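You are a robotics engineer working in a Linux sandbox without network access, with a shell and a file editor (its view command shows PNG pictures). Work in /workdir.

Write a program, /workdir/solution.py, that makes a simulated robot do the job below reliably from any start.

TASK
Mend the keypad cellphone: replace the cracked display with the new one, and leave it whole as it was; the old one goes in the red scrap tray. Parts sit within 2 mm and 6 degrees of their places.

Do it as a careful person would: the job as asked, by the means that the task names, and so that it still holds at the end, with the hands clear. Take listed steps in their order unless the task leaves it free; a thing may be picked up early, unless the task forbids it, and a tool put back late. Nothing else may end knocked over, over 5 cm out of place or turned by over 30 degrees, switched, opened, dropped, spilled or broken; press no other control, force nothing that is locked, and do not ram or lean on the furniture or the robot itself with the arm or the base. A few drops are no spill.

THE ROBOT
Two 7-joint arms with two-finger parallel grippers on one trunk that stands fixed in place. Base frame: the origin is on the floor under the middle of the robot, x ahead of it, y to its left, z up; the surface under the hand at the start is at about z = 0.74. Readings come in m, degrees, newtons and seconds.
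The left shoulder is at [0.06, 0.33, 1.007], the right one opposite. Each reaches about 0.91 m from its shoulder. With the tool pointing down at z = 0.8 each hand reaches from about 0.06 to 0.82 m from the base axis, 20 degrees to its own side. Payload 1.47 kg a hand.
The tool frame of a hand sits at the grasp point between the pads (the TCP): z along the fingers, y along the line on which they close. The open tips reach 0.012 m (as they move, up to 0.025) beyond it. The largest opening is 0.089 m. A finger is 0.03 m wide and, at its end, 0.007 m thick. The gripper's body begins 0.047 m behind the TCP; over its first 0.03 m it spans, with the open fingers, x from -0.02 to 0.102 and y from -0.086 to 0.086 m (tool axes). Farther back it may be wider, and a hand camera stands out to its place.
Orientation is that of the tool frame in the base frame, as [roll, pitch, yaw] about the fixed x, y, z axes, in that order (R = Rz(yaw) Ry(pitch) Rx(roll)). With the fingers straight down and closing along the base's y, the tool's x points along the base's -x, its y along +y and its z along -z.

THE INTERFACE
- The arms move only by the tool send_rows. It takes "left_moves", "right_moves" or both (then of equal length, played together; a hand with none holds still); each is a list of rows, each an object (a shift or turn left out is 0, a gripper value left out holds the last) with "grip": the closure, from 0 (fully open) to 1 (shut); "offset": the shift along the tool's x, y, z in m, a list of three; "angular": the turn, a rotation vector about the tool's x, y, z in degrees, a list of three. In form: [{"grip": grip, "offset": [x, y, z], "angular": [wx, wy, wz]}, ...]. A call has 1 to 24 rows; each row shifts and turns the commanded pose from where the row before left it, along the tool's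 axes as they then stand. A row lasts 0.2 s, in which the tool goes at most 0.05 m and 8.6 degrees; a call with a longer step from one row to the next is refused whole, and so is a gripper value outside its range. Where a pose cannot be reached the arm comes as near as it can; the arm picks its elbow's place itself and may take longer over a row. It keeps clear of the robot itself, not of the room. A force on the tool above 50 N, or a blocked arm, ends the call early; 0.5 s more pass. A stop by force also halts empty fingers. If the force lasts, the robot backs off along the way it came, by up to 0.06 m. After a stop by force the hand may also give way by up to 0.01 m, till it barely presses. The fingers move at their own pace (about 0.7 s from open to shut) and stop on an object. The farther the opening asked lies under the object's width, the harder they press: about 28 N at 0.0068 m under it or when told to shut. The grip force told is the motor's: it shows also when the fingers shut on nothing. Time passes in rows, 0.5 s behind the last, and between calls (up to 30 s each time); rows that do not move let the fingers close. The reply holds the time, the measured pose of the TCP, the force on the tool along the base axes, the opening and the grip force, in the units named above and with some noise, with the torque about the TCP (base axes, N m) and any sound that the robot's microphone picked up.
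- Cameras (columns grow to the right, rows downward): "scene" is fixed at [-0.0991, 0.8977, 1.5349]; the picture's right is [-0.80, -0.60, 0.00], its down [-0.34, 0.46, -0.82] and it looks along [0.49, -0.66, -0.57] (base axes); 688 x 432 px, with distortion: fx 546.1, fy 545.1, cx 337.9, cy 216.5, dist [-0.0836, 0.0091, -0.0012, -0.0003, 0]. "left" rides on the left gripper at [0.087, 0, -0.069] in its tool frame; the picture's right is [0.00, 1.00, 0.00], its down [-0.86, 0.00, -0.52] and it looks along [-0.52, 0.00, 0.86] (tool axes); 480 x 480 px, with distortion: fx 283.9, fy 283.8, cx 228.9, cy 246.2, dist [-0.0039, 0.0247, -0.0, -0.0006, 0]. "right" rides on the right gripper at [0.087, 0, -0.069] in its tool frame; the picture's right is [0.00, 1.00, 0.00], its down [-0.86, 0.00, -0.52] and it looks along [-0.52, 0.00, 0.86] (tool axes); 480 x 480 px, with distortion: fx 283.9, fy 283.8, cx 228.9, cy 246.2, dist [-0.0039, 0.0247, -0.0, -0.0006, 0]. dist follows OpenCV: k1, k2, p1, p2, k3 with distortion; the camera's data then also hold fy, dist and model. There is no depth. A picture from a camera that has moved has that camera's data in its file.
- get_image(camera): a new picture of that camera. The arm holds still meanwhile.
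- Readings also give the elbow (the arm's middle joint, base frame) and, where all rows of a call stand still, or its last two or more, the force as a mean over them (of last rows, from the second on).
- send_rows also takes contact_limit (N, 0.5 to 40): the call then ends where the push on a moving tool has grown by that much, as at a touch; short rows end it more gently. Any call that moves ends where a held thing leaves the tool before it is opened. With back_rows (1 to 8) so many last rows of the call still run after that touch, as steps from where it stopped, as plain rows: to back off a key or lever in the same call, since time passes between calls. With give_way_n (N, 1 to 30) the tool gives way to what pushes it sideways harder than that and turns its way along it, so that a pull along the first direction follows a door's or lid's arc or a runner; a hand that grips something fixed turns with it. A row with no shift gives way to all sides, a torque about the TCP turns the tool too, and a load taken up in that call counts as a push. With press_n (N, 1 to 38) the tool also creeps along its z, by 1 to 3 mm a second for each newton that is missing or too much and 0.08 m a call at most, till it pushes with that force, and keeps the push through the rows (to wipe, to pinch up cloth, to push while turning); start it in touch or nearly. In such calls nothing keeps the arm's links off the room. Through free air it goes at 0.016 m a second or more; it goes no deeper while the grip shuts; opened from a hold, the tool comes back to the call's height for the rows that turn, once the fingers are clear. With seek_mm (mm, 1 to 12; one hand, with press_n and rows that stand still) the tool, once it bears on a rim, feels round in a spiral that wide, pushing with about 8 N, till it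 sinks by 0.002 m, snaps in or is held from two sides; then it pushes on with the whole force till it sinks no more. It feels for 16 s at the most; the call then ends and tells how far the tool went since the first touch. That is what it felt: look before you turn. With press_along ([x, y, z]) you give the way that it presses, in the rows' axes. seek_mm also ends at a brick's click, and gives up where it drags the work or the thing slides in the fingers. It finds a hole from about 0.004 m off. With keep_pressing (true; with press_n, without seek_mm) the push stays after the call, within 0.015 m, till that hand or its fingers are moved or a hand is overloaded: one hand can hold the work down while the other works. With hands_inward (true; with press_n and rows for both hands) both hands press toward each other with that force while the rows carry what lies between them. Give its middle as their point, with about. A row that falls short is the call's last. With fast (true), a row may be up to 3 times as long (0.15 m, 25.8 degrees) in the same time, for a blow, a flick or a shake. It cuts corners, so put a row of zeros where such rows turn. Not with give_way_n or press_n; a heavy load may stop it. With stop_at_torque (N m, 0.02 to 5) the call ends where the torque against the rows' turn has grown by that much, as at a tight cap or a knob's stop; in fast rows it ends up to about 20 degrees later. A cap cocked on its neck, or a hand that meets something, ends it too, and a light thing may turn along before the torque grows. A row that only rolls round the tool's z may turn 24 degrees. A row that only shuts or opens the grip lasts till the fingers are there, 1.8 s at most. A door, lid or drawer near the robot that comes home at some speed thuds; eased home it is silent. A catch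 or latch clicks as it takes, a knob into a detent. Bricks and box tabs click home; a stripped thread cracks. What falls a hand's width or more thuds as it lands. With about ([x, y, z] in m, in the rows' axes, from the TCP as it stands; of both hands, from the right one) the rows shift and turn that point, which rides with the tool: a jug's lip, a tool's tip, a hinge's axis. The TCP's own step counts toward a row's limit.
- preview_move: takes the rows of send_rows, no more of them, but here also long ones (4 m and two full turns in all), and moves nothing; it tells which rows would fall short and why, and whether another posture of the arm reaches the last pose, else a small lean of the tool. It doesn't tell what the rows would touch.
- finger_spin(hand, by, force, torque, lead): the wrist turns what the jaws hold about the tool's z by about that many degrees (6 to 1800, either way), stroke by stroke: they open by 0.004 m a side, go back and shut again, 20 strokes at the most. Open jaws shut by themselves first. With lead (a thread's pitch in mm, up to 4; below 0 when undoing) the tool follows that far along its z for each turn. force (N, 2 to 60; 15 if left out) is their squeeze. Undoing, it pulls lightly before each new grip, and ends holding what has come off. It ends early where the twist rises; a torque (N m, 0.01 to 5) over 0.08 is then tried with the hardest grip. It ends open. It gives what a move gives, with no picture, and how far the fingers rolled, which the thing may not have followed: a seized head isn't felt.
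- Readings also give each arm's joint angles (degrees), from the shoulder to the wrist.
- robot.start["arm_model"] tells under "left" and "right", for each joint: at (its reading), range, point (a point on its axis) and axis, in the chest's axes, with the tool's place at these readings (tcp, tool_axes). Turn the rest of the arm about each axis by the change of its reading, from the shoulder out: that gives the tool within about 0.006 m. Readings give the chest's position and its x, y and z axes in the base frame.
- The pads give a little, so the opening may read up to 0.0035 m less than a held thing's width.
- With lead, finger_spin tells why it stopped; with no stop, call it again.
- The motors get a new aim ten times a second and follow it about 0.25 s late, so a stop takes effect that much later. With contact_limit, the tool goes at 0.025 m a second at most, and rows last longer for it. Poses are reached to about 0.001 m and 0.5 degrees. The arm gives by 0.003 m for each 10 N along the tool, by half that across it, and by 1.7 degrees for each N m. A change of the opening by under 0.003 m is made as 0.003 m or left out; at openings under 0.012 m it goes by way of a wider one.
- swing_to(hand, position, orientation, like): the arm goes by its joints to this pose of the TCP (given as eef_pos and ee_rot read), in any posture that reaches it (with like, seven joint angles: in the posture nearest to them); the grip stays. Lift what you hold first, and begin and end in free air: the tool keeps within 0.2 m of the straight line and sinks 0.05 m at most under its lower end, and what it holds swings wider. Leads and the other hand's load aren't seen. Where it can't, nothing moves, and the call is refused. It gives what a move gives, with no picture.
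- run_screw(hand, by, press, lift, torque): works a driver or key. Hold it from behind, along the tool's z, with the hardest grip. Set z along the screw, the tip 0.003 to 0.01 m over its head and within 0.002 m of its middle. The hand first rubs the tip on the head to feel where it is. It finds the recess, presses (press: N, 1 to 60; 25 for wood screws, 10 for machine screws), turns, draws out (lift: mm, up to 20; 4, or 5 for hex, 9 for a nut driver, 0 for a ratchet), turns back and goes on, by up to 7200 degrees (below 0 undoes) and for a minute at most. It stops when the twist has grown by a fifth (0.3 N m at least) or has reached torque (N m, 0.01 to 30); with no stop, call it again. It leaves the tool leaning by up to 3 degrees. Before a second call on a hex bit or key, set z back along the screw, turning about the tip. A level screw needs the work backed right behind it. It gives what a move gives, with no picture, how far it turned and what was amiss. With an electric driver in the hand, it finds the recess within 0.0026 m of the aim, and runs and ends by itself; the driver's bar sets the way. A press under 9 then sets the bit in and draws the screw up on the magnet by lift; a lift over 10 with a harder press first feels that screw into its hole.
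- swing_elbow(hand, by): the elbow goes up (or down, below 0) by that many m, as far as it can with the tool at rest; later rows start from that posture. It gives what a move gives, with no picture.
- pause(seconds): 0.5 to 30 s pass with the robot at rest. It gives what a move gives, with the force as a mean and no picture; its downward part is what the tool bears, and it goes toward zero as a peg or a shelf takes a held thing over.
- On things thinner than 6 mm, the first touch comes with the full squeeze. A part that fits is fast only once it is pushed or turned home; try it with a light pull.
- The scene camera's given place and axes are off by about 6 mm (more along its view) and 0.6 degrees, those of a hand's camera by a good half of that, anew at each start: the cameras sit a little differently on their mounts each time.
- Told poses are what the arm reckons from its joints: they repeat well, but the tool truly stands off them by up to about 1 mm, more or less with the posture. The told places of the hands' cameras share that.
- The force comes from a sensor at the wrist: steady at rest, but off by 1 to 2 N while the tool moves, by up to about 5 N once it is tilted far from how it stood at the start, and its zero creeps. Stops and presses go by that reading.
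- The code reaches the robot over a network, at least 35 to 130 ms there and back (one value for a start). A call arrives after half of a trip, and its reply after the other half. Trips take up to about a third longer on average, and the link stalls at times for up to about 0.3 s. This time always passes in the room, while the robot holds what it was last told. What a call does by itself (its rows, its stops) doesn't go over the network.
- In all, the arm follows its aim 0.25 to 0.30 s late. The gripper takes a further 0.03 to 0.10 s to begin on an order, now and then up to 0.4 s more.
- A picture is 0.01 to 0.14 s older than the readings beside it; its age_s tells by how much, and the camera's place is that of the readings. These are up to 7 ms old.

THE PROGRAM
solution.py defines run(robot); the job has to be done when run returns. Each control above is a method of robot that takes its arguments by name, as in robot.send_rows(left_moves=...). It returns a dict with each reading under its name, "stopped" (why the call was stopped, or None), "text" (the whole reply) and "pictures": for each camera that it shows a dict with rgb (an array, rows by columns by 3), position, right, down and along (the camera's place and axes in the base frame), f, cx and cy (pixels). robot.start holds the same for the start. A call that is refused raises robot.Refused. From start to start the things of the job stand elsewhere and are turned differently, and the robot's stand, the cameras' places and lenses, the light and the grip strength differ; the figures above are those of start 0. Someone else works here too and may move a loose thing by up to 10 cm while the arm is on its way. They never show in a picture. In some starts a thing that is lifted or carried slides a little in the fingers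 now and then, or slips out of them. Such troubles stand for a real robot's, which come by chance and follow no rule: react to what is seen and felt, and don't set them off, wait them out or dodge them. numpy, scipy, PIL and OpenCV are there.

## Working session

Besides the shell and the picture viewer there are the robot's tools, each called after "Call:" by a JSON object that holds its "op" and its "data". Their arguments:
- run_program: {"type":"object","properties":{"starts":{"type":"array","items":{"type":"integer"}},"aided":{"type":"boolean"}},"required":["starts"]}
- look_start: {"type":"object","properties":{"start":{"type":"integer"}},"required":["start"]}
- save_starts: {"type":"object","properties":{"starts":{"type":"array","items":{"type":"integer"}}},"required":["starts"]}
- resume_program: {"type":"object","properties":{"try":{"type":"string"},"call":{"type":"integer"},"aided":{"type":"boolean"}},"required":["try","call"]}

Start 0 reads:
time: 0.0
left_eef_pos: [0.3608, 0.1518, 1.0954]
left_ee_rot: [180.0, 0.0, -180.0]
left_contact_force: [0.0, 0.0, 0.0]
left_ft_torque: [0.0, 0.0, 0.0]
left_grip_width: 0.0888
left_grip_force: 0.1
left_joint angles: [61.3, -27.4, -23.1, 119.4, -10.4, 86.1, -138.7]
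left_elbow: [0.0342, 0.4202, 1.2888]
right_eef_pos: [0.4375, -0.152, 1.0696]
right_ee_rot: [-180.0, 0.1, -180.0]
right_contact_force: [0.0, 0.0, 0.0]
right_ft_torque: [0.0, 0.0, 0.0]
right_grip_width: 0.0888
right_grip_force: 0.0
right_joint angles: [86.1, -21.1, -50.8, 112.3, -16.4, 81.6, -140.3]
right_elbow: [0.0961, -0.4069, 1.2921]
chest position: [0.0001, 0.0001, 1.007]
chest axes: [[1.0, 0.0004, 0.0], [-0.0004, 1.0, 0.0], [0.0, 0.0, 1.0]]
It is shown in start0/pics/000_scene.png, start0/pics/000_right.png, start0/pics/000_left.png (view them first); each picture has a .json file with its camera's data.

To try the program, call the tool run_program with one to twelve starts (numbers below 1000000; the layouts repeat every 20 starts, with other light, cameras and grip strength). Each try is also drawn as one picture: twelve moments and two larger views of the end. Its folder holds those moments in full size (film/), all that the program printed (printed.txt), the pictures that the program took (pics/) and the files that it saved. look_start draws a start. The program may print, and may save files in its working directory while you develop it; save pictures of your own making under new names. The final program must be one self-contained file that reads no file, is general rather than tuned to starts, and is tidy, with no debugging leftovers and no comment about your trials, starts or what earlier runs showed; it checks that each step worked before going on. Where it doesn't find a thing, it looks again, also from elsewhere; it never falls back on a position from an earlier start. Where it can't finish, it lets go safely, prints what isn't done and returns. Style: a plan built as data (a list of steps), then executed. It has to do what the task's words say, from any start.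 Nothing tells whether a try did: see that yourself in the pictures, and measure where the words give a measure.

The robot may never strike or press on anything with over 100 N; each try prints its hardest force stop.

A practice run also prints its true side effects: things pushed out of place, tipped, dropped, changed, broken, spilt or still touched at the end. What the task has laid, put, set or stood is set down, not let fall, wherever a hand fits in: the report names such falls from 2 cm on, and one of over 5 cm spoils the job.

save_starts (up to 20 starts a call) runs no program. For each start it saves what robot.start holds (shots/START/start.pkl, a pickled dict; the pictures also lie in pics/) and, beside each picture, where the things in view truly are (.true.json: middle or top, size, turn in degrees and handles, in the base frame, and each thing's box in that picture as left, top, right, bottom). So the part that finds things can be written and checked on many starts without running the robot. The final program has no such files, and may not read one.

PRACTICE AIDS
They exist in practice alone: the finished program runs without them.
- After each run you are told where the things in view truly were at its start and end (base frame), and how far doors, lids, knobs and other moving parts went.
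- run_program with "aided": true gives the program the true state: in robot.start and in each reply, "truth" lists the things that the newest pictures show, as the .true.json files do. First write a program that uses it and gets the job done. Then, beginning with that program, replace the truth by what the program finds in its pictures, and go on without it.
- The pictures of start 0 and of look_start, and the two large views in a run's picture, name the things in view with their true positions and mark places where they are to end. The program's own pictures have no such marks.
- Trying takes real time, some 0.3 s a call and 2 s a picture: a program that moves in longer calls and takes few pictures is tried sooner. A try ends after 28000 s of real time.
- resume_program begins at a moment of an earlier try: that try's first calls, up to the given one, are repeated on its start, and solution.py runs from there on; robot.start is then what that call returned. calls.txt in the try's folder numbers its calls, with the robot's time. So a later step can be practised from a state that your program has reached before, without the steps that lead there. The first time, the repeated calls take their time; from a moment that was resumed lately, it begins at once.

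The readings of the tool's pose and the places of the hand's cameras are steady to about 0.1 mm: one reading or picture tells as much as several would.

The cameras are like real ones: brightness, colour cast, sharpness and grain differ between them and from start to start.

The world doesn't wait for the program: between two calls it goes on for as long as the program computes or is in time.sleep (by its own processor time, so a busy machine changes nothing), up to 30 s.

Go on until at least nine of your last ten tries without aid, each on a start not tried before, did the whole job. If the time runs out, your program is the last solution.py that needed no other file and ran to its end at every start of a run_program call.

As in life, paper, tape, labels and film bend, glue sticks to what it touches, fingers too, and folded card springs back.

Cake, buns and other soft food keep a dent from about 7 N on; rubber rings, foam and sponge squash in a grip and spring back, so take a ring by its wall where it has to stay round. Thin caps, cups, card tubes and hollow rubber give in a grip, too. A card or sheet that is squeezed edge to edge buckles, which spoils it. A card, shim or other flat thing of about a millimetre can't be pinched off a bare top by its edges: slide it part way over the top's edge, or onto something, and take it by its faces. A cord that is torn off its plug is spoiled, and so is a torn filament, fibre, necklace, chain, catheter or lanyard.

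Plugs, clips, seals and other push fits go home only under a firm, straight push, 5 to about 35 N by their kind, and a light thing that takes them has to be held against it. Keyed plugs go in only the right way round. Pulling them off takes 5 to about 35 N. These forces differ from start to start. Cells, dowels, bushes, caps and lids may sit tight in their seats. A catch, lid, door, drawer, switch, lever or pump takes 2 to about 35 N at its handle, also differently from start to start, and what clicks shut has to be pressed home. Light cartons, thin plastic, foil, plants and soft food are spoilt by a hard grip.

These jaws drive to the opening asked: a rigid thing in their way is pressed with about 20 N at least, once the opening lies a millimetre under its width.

```bash
cd /workdir; ls -laR . | head -50; cat start0/pics/*.json; nproc; python3 -V
```

```text
.:
total 16
drwxr-xr-x  4 agent agent 4096 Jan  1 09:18 .
drwxr-xr-x 22 root  root  4096 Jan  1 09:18 ..
drwxr-xr-x  2 agent agent 4096 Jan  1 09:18 pics
drwxr-xr-x  3 agent agent 4096 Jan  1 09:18 start0

./pics:
total 8
drwxr-xr-x 2 agent agent 4096 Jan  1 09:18 .
drwxr-xr-x 4 agent agent 4096 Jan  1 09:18 ..

./start0:
total 12
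drwxr-xr-x 3 agent agent 4096 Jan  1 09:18 .
drwxr-xr-x 4 agent agent 4096 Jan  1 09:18 ..
drwxr-xr-x 2 agent agent 4096 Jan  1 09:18 pics

./start0/pics:
total 1052
drwxr-xr-x 2 agent agent   4096 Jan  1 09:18 .
drwxr-xr-x 3 agent agent   4096 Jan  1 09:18 ..
-rw-r--r-- 1 agent agent    272 Jan  1  1970 000_left.json
-rw-r--r-- 1 agent agent 307920 Jan  1  1970 000_left.png
-rw-r--r-- 1 agent agent    272 Jan  1  1970 000_right.json
-rw-r--r-- 1 agent agent 304380 Jan  1  1970 000_right.png
-rw-r--r-- 1 agent agent    280 Jan  1  1970 000_scene.json
-rw-r--r-- 1 agent agent 437715 Jan  1  1970 000_scene.png
{"position": [0.2737, 0.1518, 1.164], "right": [-0.0018, 1.0, -0.0002], "down": [0.8554, 0.0017, 0.5181], "along": [0.5181, 0.0007, -0.8554], "f": 283.9, "cx": 228.9, "cy": 246.2, "fy": 283.8, "dist": [-0.0039, 0.0247, -0.0, -0.0006, 0], "model": "radial", "age_s": 0.098}{"position": [0.3507, -0.152, 1.1384], "right": [-0.0005, 1.0, -0.0004], "down": [0.855, 0.0006, 0.5185], "along": [0.5185, -0.0001, -0.855], "f": 283.9, "cx": 228.9, "cy": 246.2, "fy": 283.8, "dist": [-0.0039, 0.0247, -0.0, -0.0006, 0], "model": "radial", "age_s": 0.106}{"position": [-0.0991, 0.8977, 1.5349], "right": [-0.7998, -0.6003, 0.0], "down": [-0.3437, 0.4579, -0.8199], "along": [0.4922, -0.6557, -0.5725], "f": 546.1, "cx": 337.9, "cy": 216.5, "fy": 545.1, "dist": [-0.0836, 0.0091, -0.0012, -0.0003, 0], "model": "radial", "age_s": 0.119}2
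Python 3.13.15
```

View /workdir/start0/pics/000_scene.png

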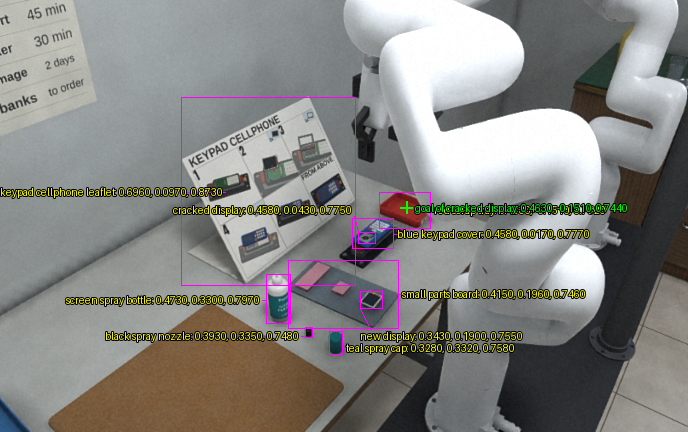

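View /workdir/start0/pics/000_right.png

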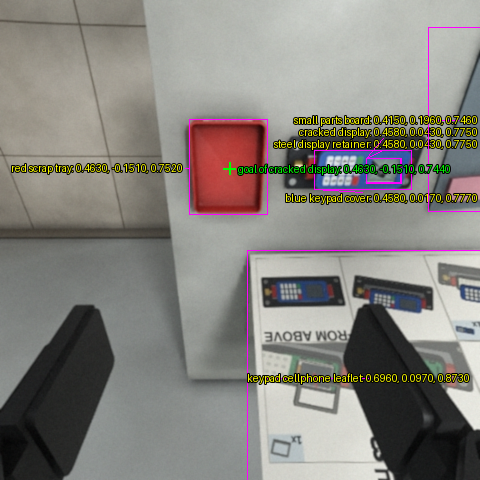

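View /workdir/start0/pics/000_left.png

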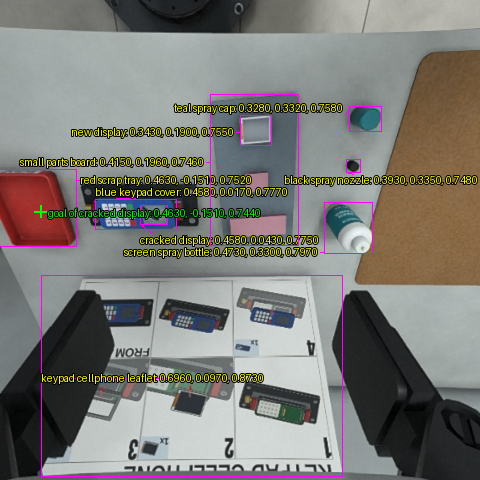

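Call:
{"op": "save_starts", "data": {"starts": [0,1,2,3,4,5,6,7,8,9,10,11,12,13,14,15,16,17,18,19]}}

```text
shots/0: start.pkl, pics/000_scene.true.json, pics/000_right.true.json, pics/000_left.true.json
shots/1: start.pkl, pics/000_scene.true.json, pics/000_right.true.json, pics/000_left.true.json
shots/2: start.pkl, pics/000_scene.true.json, pics/000_right.true.json, pics/000_left.true.json
shots/3: start.pkl, pics/000_scene.true.json, pics/000_right.true.json, pics/000_left.true.json
shots/4: start.pkl, pics/000_scene.true.json, pics/000_right.true.json, pics/000_left.true.json
shots/5: start.pkl, pics/000_scene.true.json, pics/000_right.true.json, pics/000_left.true.json
shots/6: start.pkl, pics/000_scene.true.json, pics/000_right.true.json, pics/000_left.true.json
shots/7: start.pkl, pics/000_scene.true.json, pics/000_right.true.json, pics/000_left.true.json
shots/8: start.pkl, pics/000_scene.true.json, pics/000_right.true.json, pics/000_left.true.json
shots/9: start.pkl, pics/000_scene.true.json, pics/000_right.true.json, pics/000_left.true.json
shots/10: start.pkl, pics/000_scene.true.json, pics/000_right.true.json, pics/000_left.true.json
shots/11: start.pkl, pics/000_scene.true.json, pics/000_right.true.json, pics/000_left.true.json
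shots/12: start.pkl, pics/000_scene.true.json, pics/000_right.true.json, pics/000_left.true.json
shots/13: start.pkl, pics/000_scene.true.json, pics/000_right.true.json, pics/000_left.true.json
shots/14: start.pkl, pics/000_scene.true.json, pics/000_right.true.json, pics/000_left.true.json
shots/15: start.pkl, pics/000_scene.true.json, pics/000_right.true.json, pics/000_left.true.json
shots/16: start.pkl, pics/000_scene.true.json, pics/000_right.true.json, pics/000_left.true.json
shots/17: start.pkl, pics/000_scene.true.json, pics/000_right.true.json, pics/000_left.true.json
shots/18: start.pkl, pics/000_scene.true.json, pics/000_right.true.json, pics/000_left.true.json
shots/19: start.pkl, pics/000_scene.true.json, pics/000_right.true.json, pics/000_left.true.json
```

```bash
cd /workdir; ls shots/0/pics; cat shots/0/pics/000_left.true.json; echo; cat shots/0/pics/000_right.true.json; echo; cat shots/0/pics/000_scene.true.json; python3 -c "
import pickle
s=pickle.load(open('shots/0/start.pkl','rb'))
for k,v in s.items():
    if k!='pictures': print(k,':',v)
print({k:{a:(b if a!='rgb' else b.shape) for a,b in v.items()} for k,v in s['pictures'].items()})
"
```

```text
000_left.json
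000_left.png
000_left.true.json
000_right.json
000_right.png
000_right.true.json
000_scene.json
000_scene.png
000_scene.true.json
{"time_s": 0.0, "things": [{"name": "new display", "centre": [0.343, 0.19, 0.755], "size": [0.04, 0.033, 0.004], "yaw": -85.0, "tilt": 0, "foot_top_z": [0.753, 0.757], "box": [240, 115, 271, 145]}, {"name": "steel display retainer", "centre": [0.458, 0.043, 0.775], "size": [0.046, 0.039, 0.005], "yaw": -90.0, "tilt": 0, "foot_top_z": [0.773, 0.778]}, {"name": "blue keypad cover", "centre": [0.458, 0.017, 0.777], "size": [0.112, 0.047, 0.007], "yaw": -90.0, "tilt": 0, "foot_top_z": [0.773, 0.78], "box": [95, 199, 176, 229]}, {"name": "cracked display", "centre": [0.458, 0.043, 0.775], "size": [0.04, 0.033, 0.004], "yaw": -90.0, "tilt": 0, "foot_top_z": [0.773, 0.777], "box": [140, 205, 167, 224]}, {"name": "red scrap tray", "top": [0.463, -0.151, 0.744], "size": [0.086, 0.11], "yaw": -90.0}, {"name": "red scrap tray", "centre": [0.463, -0.151, 0.752], "size": [0.095, 0.12, 0.024], "yaw": -90.0, "tilt": 0, "foot_top_z": [0.74, 0.764], "box": [-20, 169, 76, 246]}, {"name": "small parts board", "centre": [0.415, 0.196, 0.746], "size": [0.116, 0.22, 0.013], "yaw": -85.0, "tilt": 0, "foot_top_z": [0.74, 0.753], "box": [210, 94, 298, 245]}, {"name": "screen spray bottle", "centre": [0.473, 0.33, 0.797], "size": [0.042, 0.042, 0.113], "yaw": -90.0, "tilt": 0, "foot_top_z": [0.74, 0.853], "box": [324, 202, 372, 253]}, {"name": "teal spray cap", "centre": [0.328, 0.332, 0.758], "size": [0.026, 0.026, 0.036], "yaw": 90.0, "tilt": 0, "foot_top_z": [0.74, 0.776], "box": [349, 106, 381, 131]}, {"name": "black spray nozzle", "centre": [0.393, 0.335, 0.748], "size": [0.014, 0.014, 0.016], "yaw": 90.0, "tilt": 0, "foot_top_z": [0.74, 0.756], "box": [346, 159,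 360, 172]}, {"name": "keypad cellphone leaflet", "centre": [0.696, 0.097, 0.873], "size": [0.42, 0.193, 0.265], "yaw": -89.0, "tilt": 0, "foot_top_z": [0.74, 1.005], "box": [41, 275, 342, 476]}]}
{"time_s": 0.0, "things": [{"name": "new display", "centre": [0.343, 0.19, 0.755], "size": [0.04, 0.033, 0.004], "yaw": -85.0, "tilt": 0, "foot_top_z": [0.753, 0.757]}, {"name": "steel display retainer", "centre": [0.458, 0.043, 0.775], "size": [0.046, 0.039, 0.005], "yaw": -90.0, "tilt": 0, "foot_top_z": [0.773, 0.778], "box": [366, 158, 401, 183]}, {"name": "blue keypad cover", "centre": [0.458, 0.017, 0.777], "size": [0.112, 0.047, 0.007], "yaw": -90.0, "tilt": 0, "foot_top_z": [0.773, 0.78], "box": [314, 150, 411, 189]}, {"name": "cracked display", "centre": [0.458, 0.043, 0.775], "size": [0.04, 0.033, 0.004], "yaw": -90.0, "tilt": 0, "foot_top_z": [0.773, 0.777], "box": [366, 158, 400, 182]}, {"name": "red scrap tray", "top": [0.463, -0.151, 0.744], "size": [0.086, 0.11], "yaw": -90.0}, {"name": "red scrap tray", "centre": [0.463, -0.151, 0.752], "size": [0.095, 0.12, 0.024], "yaw": -90.0, "tilt": 0, "foot_top_z": [0.74, 0.764], "box": [189, 119, 267, 214]}, {"name": "small parts board", "centre": [0.415, 0.196, 0.746], "size": [0.116, 0.22, 0.013], "yaw": -85.0, "tilt": 0, "foot_top_z": [0.74, 0.753], "box": [428, 27, 488, 211]}, {"name": "screen spray bottle", "centre": [0.473, 0.33, 0.797], "size": [0.042, 0.042, 0.113], "yaw": -90.0, "tilt": 0, "foot_top_z": [0.74, 0.853]}, {"name": "teal spray cap", "centre": [0.328, 0.332, 0.758], "size": [0.026, 0.026, 0.036], "yaw": 90.0, "tilt": 0, "foot_top_z": [0.74, 0.776]}, {"name": "black spray nozzle", "centre": [0.393, 0.335, 0.748], "size": [0.014, 0.014, 0.016], "yaw": 90.0, "tilt": 0, "foot_top_z": [0.74, 0.756]}, {"name":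 "keypad cellphone leaflet", "centre": [0.696, 0.097, 0.873], "size": [0.42, 0.193, 0.265], "yaw": -89.0, "tilt": 0, "foot_top_z": [0.74, 1.005], "box": [247, 250, 492, 509]}]}
{"time_s": 0.0, "things": [{"name": "new display", "centre": [0.343, 0.19, 0.755], "size": [0.04, 0.033, 0.004], "yaw": -85.0, "tilt": 0, "foot_top_z": [0.753, 0.757], "box": [360, 291, 382, 308]}, {"name": "steel display retainer", "centre": [0.458, 0.043, 0.775], "size": [0.046, 0.039, 0.005], "yaw": -90.0, "tilt": 0, "foot_top_z": [0.773, 0.778]}, {"name": "blue keypad cover", "centre": [0.458, 0.017, 0.777], "size": [0.112, 0.047, 0.007], "yaw": -90.0, "tilt": 0, "foot_top_z": [0.773, 0.78], "box": [352, 218, 393, 248]}, {"name": "cracked display", "centre": [0.458, 0.043, 0.775], "size": [0.04, 0.033, 0.004], "yaw": -90.0, "tilt": 0, "foot_top_z": [0.773, 0.777], "box": [358, 232, 375, 243]}, {"name": "red scrap tray", "top": [0.463, -0.151, 0.744], "size": [0.086, 0.11], "yaw": -90.0}, {"name": "red scrap tray", "centre": [0.463, -0.151, 0.752], "size": [0.095, 0.12, 0.024], "yaw": -90.0, "tilt": 0, "foot_top_z": [0.74, 0.764], "box": [379, 192, 430, 228]}, {"name": "small parts board", "centre": [0.415, 0.196, 0.746], "size": [0.116, 0.22, 0.013], "yaw": -85.0, "tilt": 0, "foot_top_z": [0.74, 0.753], "box": [288, 260, 398, 328]}, {"name": "screen spray bottle", "centre": [0.473, 0.33, 0.797], "size": [0.042, 0.042, 0.113], "yaw": -90.0, "tilt": 0, "foot_top_z": [0.74, 0.853], "box": [266, 274, 290, 323]}, {"name": "teal spray cap", "centre": [0.328, 0.332, 0.758], "size": [0.026, 0.026, 0.036], "yaw": 90.0, "tilt": 0, "foot_top_z": [0.74, 0.776], "box": [329, 331, 342, 354]}, {"name": "black spray nozzle", "centre": [0.393, 0.335, 0.748], "size": [0.014, 0.014, 0.016], "yaw": 90.0, "tilt":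 0, "foot_top_z": [0.74, 0.756], "box": [305, 327, 312, 337]}, {"name": "keypad cellphone leaflet", "centre": [0.696, 0.097, 0.873], "size": [0.42, 0.193, 0.265], "yaw": -89.0, "tilt": 0, "foot_top_z": [0.74, 1.005], "box": [181, 97, 355, 285]}]}stopped : None
text : time: 0.0
left_eef_pos: [0.3608, 0.1518, 1.0954]
left_ee_rot: [180.0, 0.0, -180.0]
left_contact_force: [0.0, 0.0, 0.0]
left_ft_torque: [0.0, 0.0, 0.0]
left_grip_width: 0.0888
left_grip_force: 0.1
left_joint angles: [61.3, -27.4, -23.1, 119.4, -10.4, 86.1, -138.7]
left_elbow: [0.0342, 0.4202, 1.2888]
right_eef_pos: [0.4375, -0.152, 1.0696]
right_ee_rot: [-180.0, 0.1, -180.0]
right_contact_force: [0.0, 0.0, 0.0]
right_ft_torque: [0.0, 0.0, 0.0]
right_grip_width: 0.0888
right_grip_force: 0.0
right_joint angles: [86.1, -21.1, -50.8, 112.3, -16.4, 81.6, -140.3]
right_elbow: [0.0961, -0.4069, 1.2921]
chest position: [0.0001, 0.0001, 1.007]
chest axes: [[1.0, 0.0004, 0.0], [-0.0004, 1.0, 0.0], [0.0, 0.0, 1.0]]
time : 0.0
left_eef_pos : [0.3608, 0.1518, 1.0954]
left_ee_rot : [180.0, 0.0, -180.0]
left_contact_force : [0.0, 0.0, 0.0]
left_ft_torque : [0.0, 0.0, 0.0]
left_grip_width : 0.0888
left_grip_force : 0.1
left_joint angles : [61.3, -27.4, -23.1, 119.4, -10.4, 86.1, -138.7]
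left_elbow : [0.0342, 0.4202, 1.2888]
right_eef_pos : [0.4375, -0.152, 1.0696]
right_ee_rot : [-180.0, 0.1, -180.0]
right_contact_force : [0.0, 0.0, 0.0]
right_ft_torque : [0.0, 0.0, 0.0]
right_grip_width : 0.0888
right_grip_force : 0.0
right_joint angles : [86.1, -21.1, -50.8, 112.3, -16.4, 81.6, -140.3]
right_elbow : [0.0961, -0.4069, 1.2921]
chest position : [0.0001, 0.0001, 1.007]
chest axes : [[1.0, 0.0004, 0.0], [-0.0004, 1.0, 0.0], [0.0, 0.0, 1.0]]
arm_model : {'left': {'at': [61.31, -27.37, -23.07, 119.44, -10.41, 86.07, -138.7], 'range': [[-175.0, 175.0], [-116.0, 118.0], [-175.0, 175.0], [-3.0, 181.0], [-175.0, 175.0], [-95.0, 178.0], [-175.0, 175.0]], 'point': [[0.06, 0.33, 0.0], [0.06, 0.33, 0.0], [-0.0047, 0.4481, 0.2602], [0.034, 0.4204, 0.2824], [0.3038, 0.2019, 0.3351], [0.3038, 0.2019, 0.3351], [0.3609, 0.1517, 0.2381]], 'axis': [[0.0, 0.0, -1.0], [0.8772, 0.4801, 0.0], [0.2207, -0.4032, -0.8881], [0.64, 0.747, -0.1801], [-0.7495, 0.6585, 0.0682], [0.6601, 0.7512, 0.0001], [-0.0003, 0.0002, 1.0]], 'slides': [False, False, False, False, False, False, False], 'tcp': [0.361, 0.1517, 0.0883], 'tool_axes': [[-1.0, 0.0001, -0.0003], [0.0001, 1.0, -0.0002], [0.0003, -0.0002, -1.0]]}, 'right': {'at': [86.09, -21.05, -50.81, 112.32, -16.4, 81.64, -140.27], 'range': [[-175.0, 175.0], [-116.0, 118.0], [-175.0, 175.0], [-3.0, 181.0], [-175.0, 175.0], [-95.0, 178.0], [-175.0, 175.0]], 'point': [[0.06, -0.33, 0.0], [0.06, -0.33, 0.0], [0.0528, -0.435, 0.2734], [0.0955, -0.4069, 0.2854], [0.3786, -0.2005, 0.3095], [0.3786, -0.2005, 0.3095], [0.4373, -0.1521, 0.2125]], 'axis': [[0.0, 0.0, 1.0], [-0.9977, 0.0682, 0.0], [-0.0245, -0.3584, 0.9332], [-0.5811, 0.7647, 0.2784], [0.7618, 0.6315, -0.1445], [-0.6383, 0.7698, -0.001], [0.0013, -0.0003, -1.0]], 'slides': [False, False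, False, False, False, False, False], 'tcp': [0.4375, -0.1521, 0.0627], 'tool_axes': [[-1.0, 0.0011, -0.0013], [0.0011, 1.0, -0.0003], [0.0013, -0.0003, -1.0]]}}
{'scene': {'position': array([-0.0991,  0.8977,  1.5349]), 'right': array([-0.7998, -0.6003,  0.    ]), 'down': array([-0.3437,  0.4579, -0.8199]), 'along': array([ 0.4922, -0.6557, -0.5725]), 'f': 546.1, 'cx': 337.9, 'cy': 216.5, 'fy': 545.1, 'dist': array([-0.0836,  0.0091, -0.0012, -0.0003,  0.    ]), 'model': 'radial', 'age_s': 0.119, 'rgb': (432, 688, 3)}, 'right': {'position': array([ 0.3507, -0.152 ,  1.1384]), 'right': array([-5.e-04,  1.e+00, -4.e-04]), 'down': array([8.550e-01, 6.000e-04, 5.185e-01]), 'along': array([ 5.185e-01, -1.000e-04, -8.550e-01]), 'f': 283.9, 'cx': 228.9, 'cy': 246.2, 'fy': 283.8, 'dist': array([-0.0039,  0.0247, -0.    , -0.0006,  0.    ]), 'model': 'radial', 'age_s': 0.106, 'rgb': (480, 480, 3)}, 'left': {'position': array([0.2737, 0.1518, 1.164 ]), 'right': array([-1.8e-03,  1.0e+00, -2.0e-04]), 'down': array([0.8554, 0.0017, 0.5181]), 'along': array([ 5.181e-01,  7.000e-04, -8.554e-01]), 'f': 283.9, 'cx': 228.9, 'cy': 246.2, 'fy': 283.8, 'dist': array([-0.0039,  0.0247, -0.    , -0.0006,  0.    ]), 'model': 'radial', 'age_s': 0.098, 'rgb': (480, 480, 3)}}
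```

```bash
cd /workdir; mkdir -p my; cat > mont.py <<'E'
import sys,cv2,numpy as np
def mont(files,out,cols,scale=1,crop=None,labels=None):
    ims=[]
    for i,f in enumerate(files):
        im=cv2.imread(f) if isinstance(f,str) else f
        if crop: im=im[crop[1]:crop[3],crop[0]:crop[2]]
        if scale!=1: im=cv2.resize(im,None,fx=scale,fy=scale,interpolation=cv2.INTER_CUBIC if scale>1 else cv2.INTER_AREA)
        im=im.copy()
        cv2.putText(im,str(labels[i]) if labels else str(i),(5,18),0,0.6,(0,255,255),2)
        ims.append(im)
    H=max(i.shape[0] for i in ims);W=max(i.shape[1] for i in ims)
    ims=[np.pad(i,((0,H-i.shape[0]),(0,W-i.shape[1]),(0,0))) for i in ims]
    while len(ims)%cols: ims.append(np.zeros_like(ims[0]))
    cv2.imwrite(out,np.vstack([np.hstack(ims[i:i+cols]) for i in range(0,len(ims),cols)]))
E
python3 -c "
from mont import *
mont([f'shots/{i}/pics/000_scene.png' for i in range(20)],'my/scene.png',4,0.7)
mont([f'shots/{i}/pics/000_left.png' for i in range(20)],'my/left.png',5,0.8)
mont([f'shots/{i}/pics/000_right.png' for i in range(20)],'my/right.png',5,0.8)
import json,pickle
for i in range(20):
    T={}
    for c in ['scene','left','right']:
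        for t in json.load(open(f'shots/{i}/pics/000_{c}.true.json'))['things']:
            if 'centre' in t: T[t['name']]=t
    s=pickle.load(open(f'shots/{i}/start.pkl','rb'))
    print(i,s['left_eef_pos'],s['right_eef_pos'])
    for n,t in T.items(): print('   ',n,t['centre'],t['size'],t['yaw'])
" > my/all.txt; head -70 my/all.txt
```

```text
0 [0.3608, 0.1518, 1.0954] [0.4375, -0.152, 1.0696]
    new display [0.343, 0.19, 0.755] [0.04, 0.033, 0.004] -85.0
    steel display retainer [0.458, 0.043, 0.775] [0.046, 0.039, 0.005] -90.0
    blue keypad cover [0.458, 0.017, 0.777] [0.112, 0.047, 0.007] -90.0
    cracked display [0.458, 0.043, 0.775] [0.04, 0.033, 0.004] -90.0
    red scrap tray [0.463, -0.151, 0.752] [0.095, 0.12, 0.024] -90.0
    small parts board [0.415, 0.196, 0.746] [0.116, 0.22, 0.013] -85.0
    screen spray bottle [0.473, 0.33, 0.797] [0.042, 0.042, 0.113] -90.0
    teal spray cap [0.328, 0.332, 0.758] [0.026, 0.026, 0.036] 90.0
    black spray nozzle [0.393, 0.335, 0.748] [0.014, 0.014, 0.016] 90.0
    keypad cellphone leaflet [0.696, 0.097, 0.873] [0.42, 0.193, 0.265] -89.0
1 [0.4415, 0.1391, 0.9976] [0.4519, -0.2635, 0.9925]
    new display [0.489, 0.165, 0.755] [0.04, 0.033, 0.004] -90.0
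    steel display retainer [0.558, -0.007, 0.775] [0.046, 0.039, 0.005] -90.0
    blue keypad cover [0.558, -0.033, 0.777] [0.112, 0.047, 0.007] -90.0
    cracked display [0.558, -0.007, 0.775] [0.04, 0.033, 0.004] -90.0
    teal spray cap [0.428, 0.282, 0.758] [0.026, 0.026, 0.036] 90.0
    red scrap tray [0.563, -0.201, 0.752] [0.095, 0.12, 0.024] -90.0
    small parts board [0.561, 0.165, 0.746] [0.116, 0.22, 0.013] -90.0
    screen spray bottle [0.573, 0.28, 0.797] [0.042, 0.042, 0.113] -90.0
    black spray nozzle [0.493, 0.285, 0.748] [0.014, 0.014, 0.016] 90.0
    keypad cellphone leaflet [0.82, -0.012, 0.873] [0.42, 0.193, 0.265] -100.0
2 [0.4264, 0.1789, 1.0442] [0.4322, -0.1667, 1.0749]
    new display [0.639, 0.175, 0.755] [0.04, 0.033, 0.004] -133.0
    steel display retainer [0.602, -0.046, 0.775] [0.046, 0.039, 0.005] -135.0
    blue keypad cover [0.583, -0.064, 0.777] [0.112, 0.047, 0.007] -135.0
    cracked display [0.602, -0.046, 0.775] [0.04, 0.033, 0.004] -135.0
    red scrap tray [0.468, -0.187, 0.752] [0.095, 0.12, 0.024] -135.0
    small parts board [0.691, 0.126, 0.746] [0.116, 0.22, 0.013] -133.0
    teal spray cap [0.714, 0.25, 0.758] [0.026, 0.026, 0.036] 45.0
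    keypad cellphone leaflet [0.761, -0.265, 0.873] [0.42, 0.193, 0.265] -142.0
    black spray nozzle [0.762, 0.206, 0.748] [0.014, 0.014, 0.016] 45.0
3 [0.421, 0.1936, 1.015] [0.4466, -0.1203, 1.0427]
    new display [0.354, 0.187, 0.755] [0.04, 0.033, 0.004] -93.0
    steel display retainer [0.408, 0.043, 0.775] [0.046, 0.039, 0.005] -90.0
    blue keypad cover [0.408, 0.017, 0.777] [0.112, 0.047, 0.007] -90.0
    cracked display [0.408, 0.043, 0.775] [0.04, 0.033, 0.004] -90.0
    screen spray bottle [0.423, 0.33, 0.797] [0.042, 0.042, 0.113] -90.0
    small parts board [0.425, 0.183, 0.746] [0.116, 0.22, 0.013] -93.0
    red scrap tray [0.413, -0.151, 0.752] [0.095, 0.12, 0.024] -90.0
    black spray nozzle [0.343, 0.335, 0.748] [0.014, 0.014, 0.016] 90.0
    teal spray cap [0.278, 0.332, 0.758] [0.026, 0.026, 0.036] 90.0
    keypad cellphone leaflet [0.664, 0.081, 0.873] [0.42, 0.193, 0.265] -92.0
4 [0.4159, 0.2044, 1.0365] [0.3615, -0.1486, 1.0964]
    new display [0.355, 0.175, 0.755] [0.04, 0.033, 0.004] -88.0
    steel display retainer [0.508, 0.043, 0.775] [0.046, 0.039, 0.005] -90.0
    blue keypad cover [0.508, 0.017, 0.777] [0.112, 0.047, 0.007] -90.0
    cracked display [0.508, 0.043, 0.775] [0.04, 0.033, 0.004] -90.0
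    small parts board [0.427, 0.178, 0.746] [0.116, 0.22, 0.013] -88.0
    screen spray bottle [0.523, 0.33, 0.797] [0.042, 0.042, 0.113] -90.0
    teal spray cap [0.378, 0.332, 0.758] [0.026, 0.026, 0.036] 90.0
    black spray nozzle [0.443, 0.335, 0.748] [0.014, 0.014, 0.016] 90.0
    red scrap tray [0.513, -0.151, 0.752] [0.095, 0.12, 0.024] -90.0
    keypad cellphone leaflet [0.758, 0.036, 0.873] [0.42, 0.193, 0.265] -86.0
5 [0.4202, 0.195, 1.0524] [0.438, -0.1506, 0.9959]
    new display [0.323, 0.197, 0.755] [0.04, 0.033, 0.004] -85.0
    steel display retainer [0.408, 0.043, 0.775] [0.046, 0.039, 0.005] -90.0
    blue keypad cover [0.408, 0.017, 0.777] [0.112, 0.047, 0.007] -90.0
    cracked display [0.408, 0.043, 0.775] [0.04, 0.033, 0.004] -90.0
    red scrap tray [0.413, -0.151, 0.752] [0.095, 0.12, 0.024] -90.0
    screen spray bottle [0.423, 0.33, 0.797] [0.042, 0.042, 0.113] -90.0
    small parts board [0.395, 0.204, 0.746] [0.116, 0.22, 0.013] -85.0
    keypad cellphone leaflet [0.67, 0.01, 0.873] [0.42, 0.193, 0.265] -85.0
    black spray nozzle [0.343, 0.335, 0.748] [0.014, 0.014, 0.016] 90.0
    teal spray cap [0.278, 0.332, 0.758] [0.026, 0.026, 0.036] 90.0
6 [0.4289, 0.1749, 1.047] [0.4078, -0.2188, 1.0427]
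    new display [0.297, 0.115, 0.755] [0.04, 0.033, 0.004] -73.0
    steel display retainer [0.408, -0.007, 0.775] [0.046, 0.039, 0.005] -90.0
    blue keypad cover [0.408, -0.033, 0.777] [0.112, 0.047, 0.007] -90.0
    cracked display [0.408, -0.007, 0.775] [0.04, 0.033, 0.004] -90.0
```

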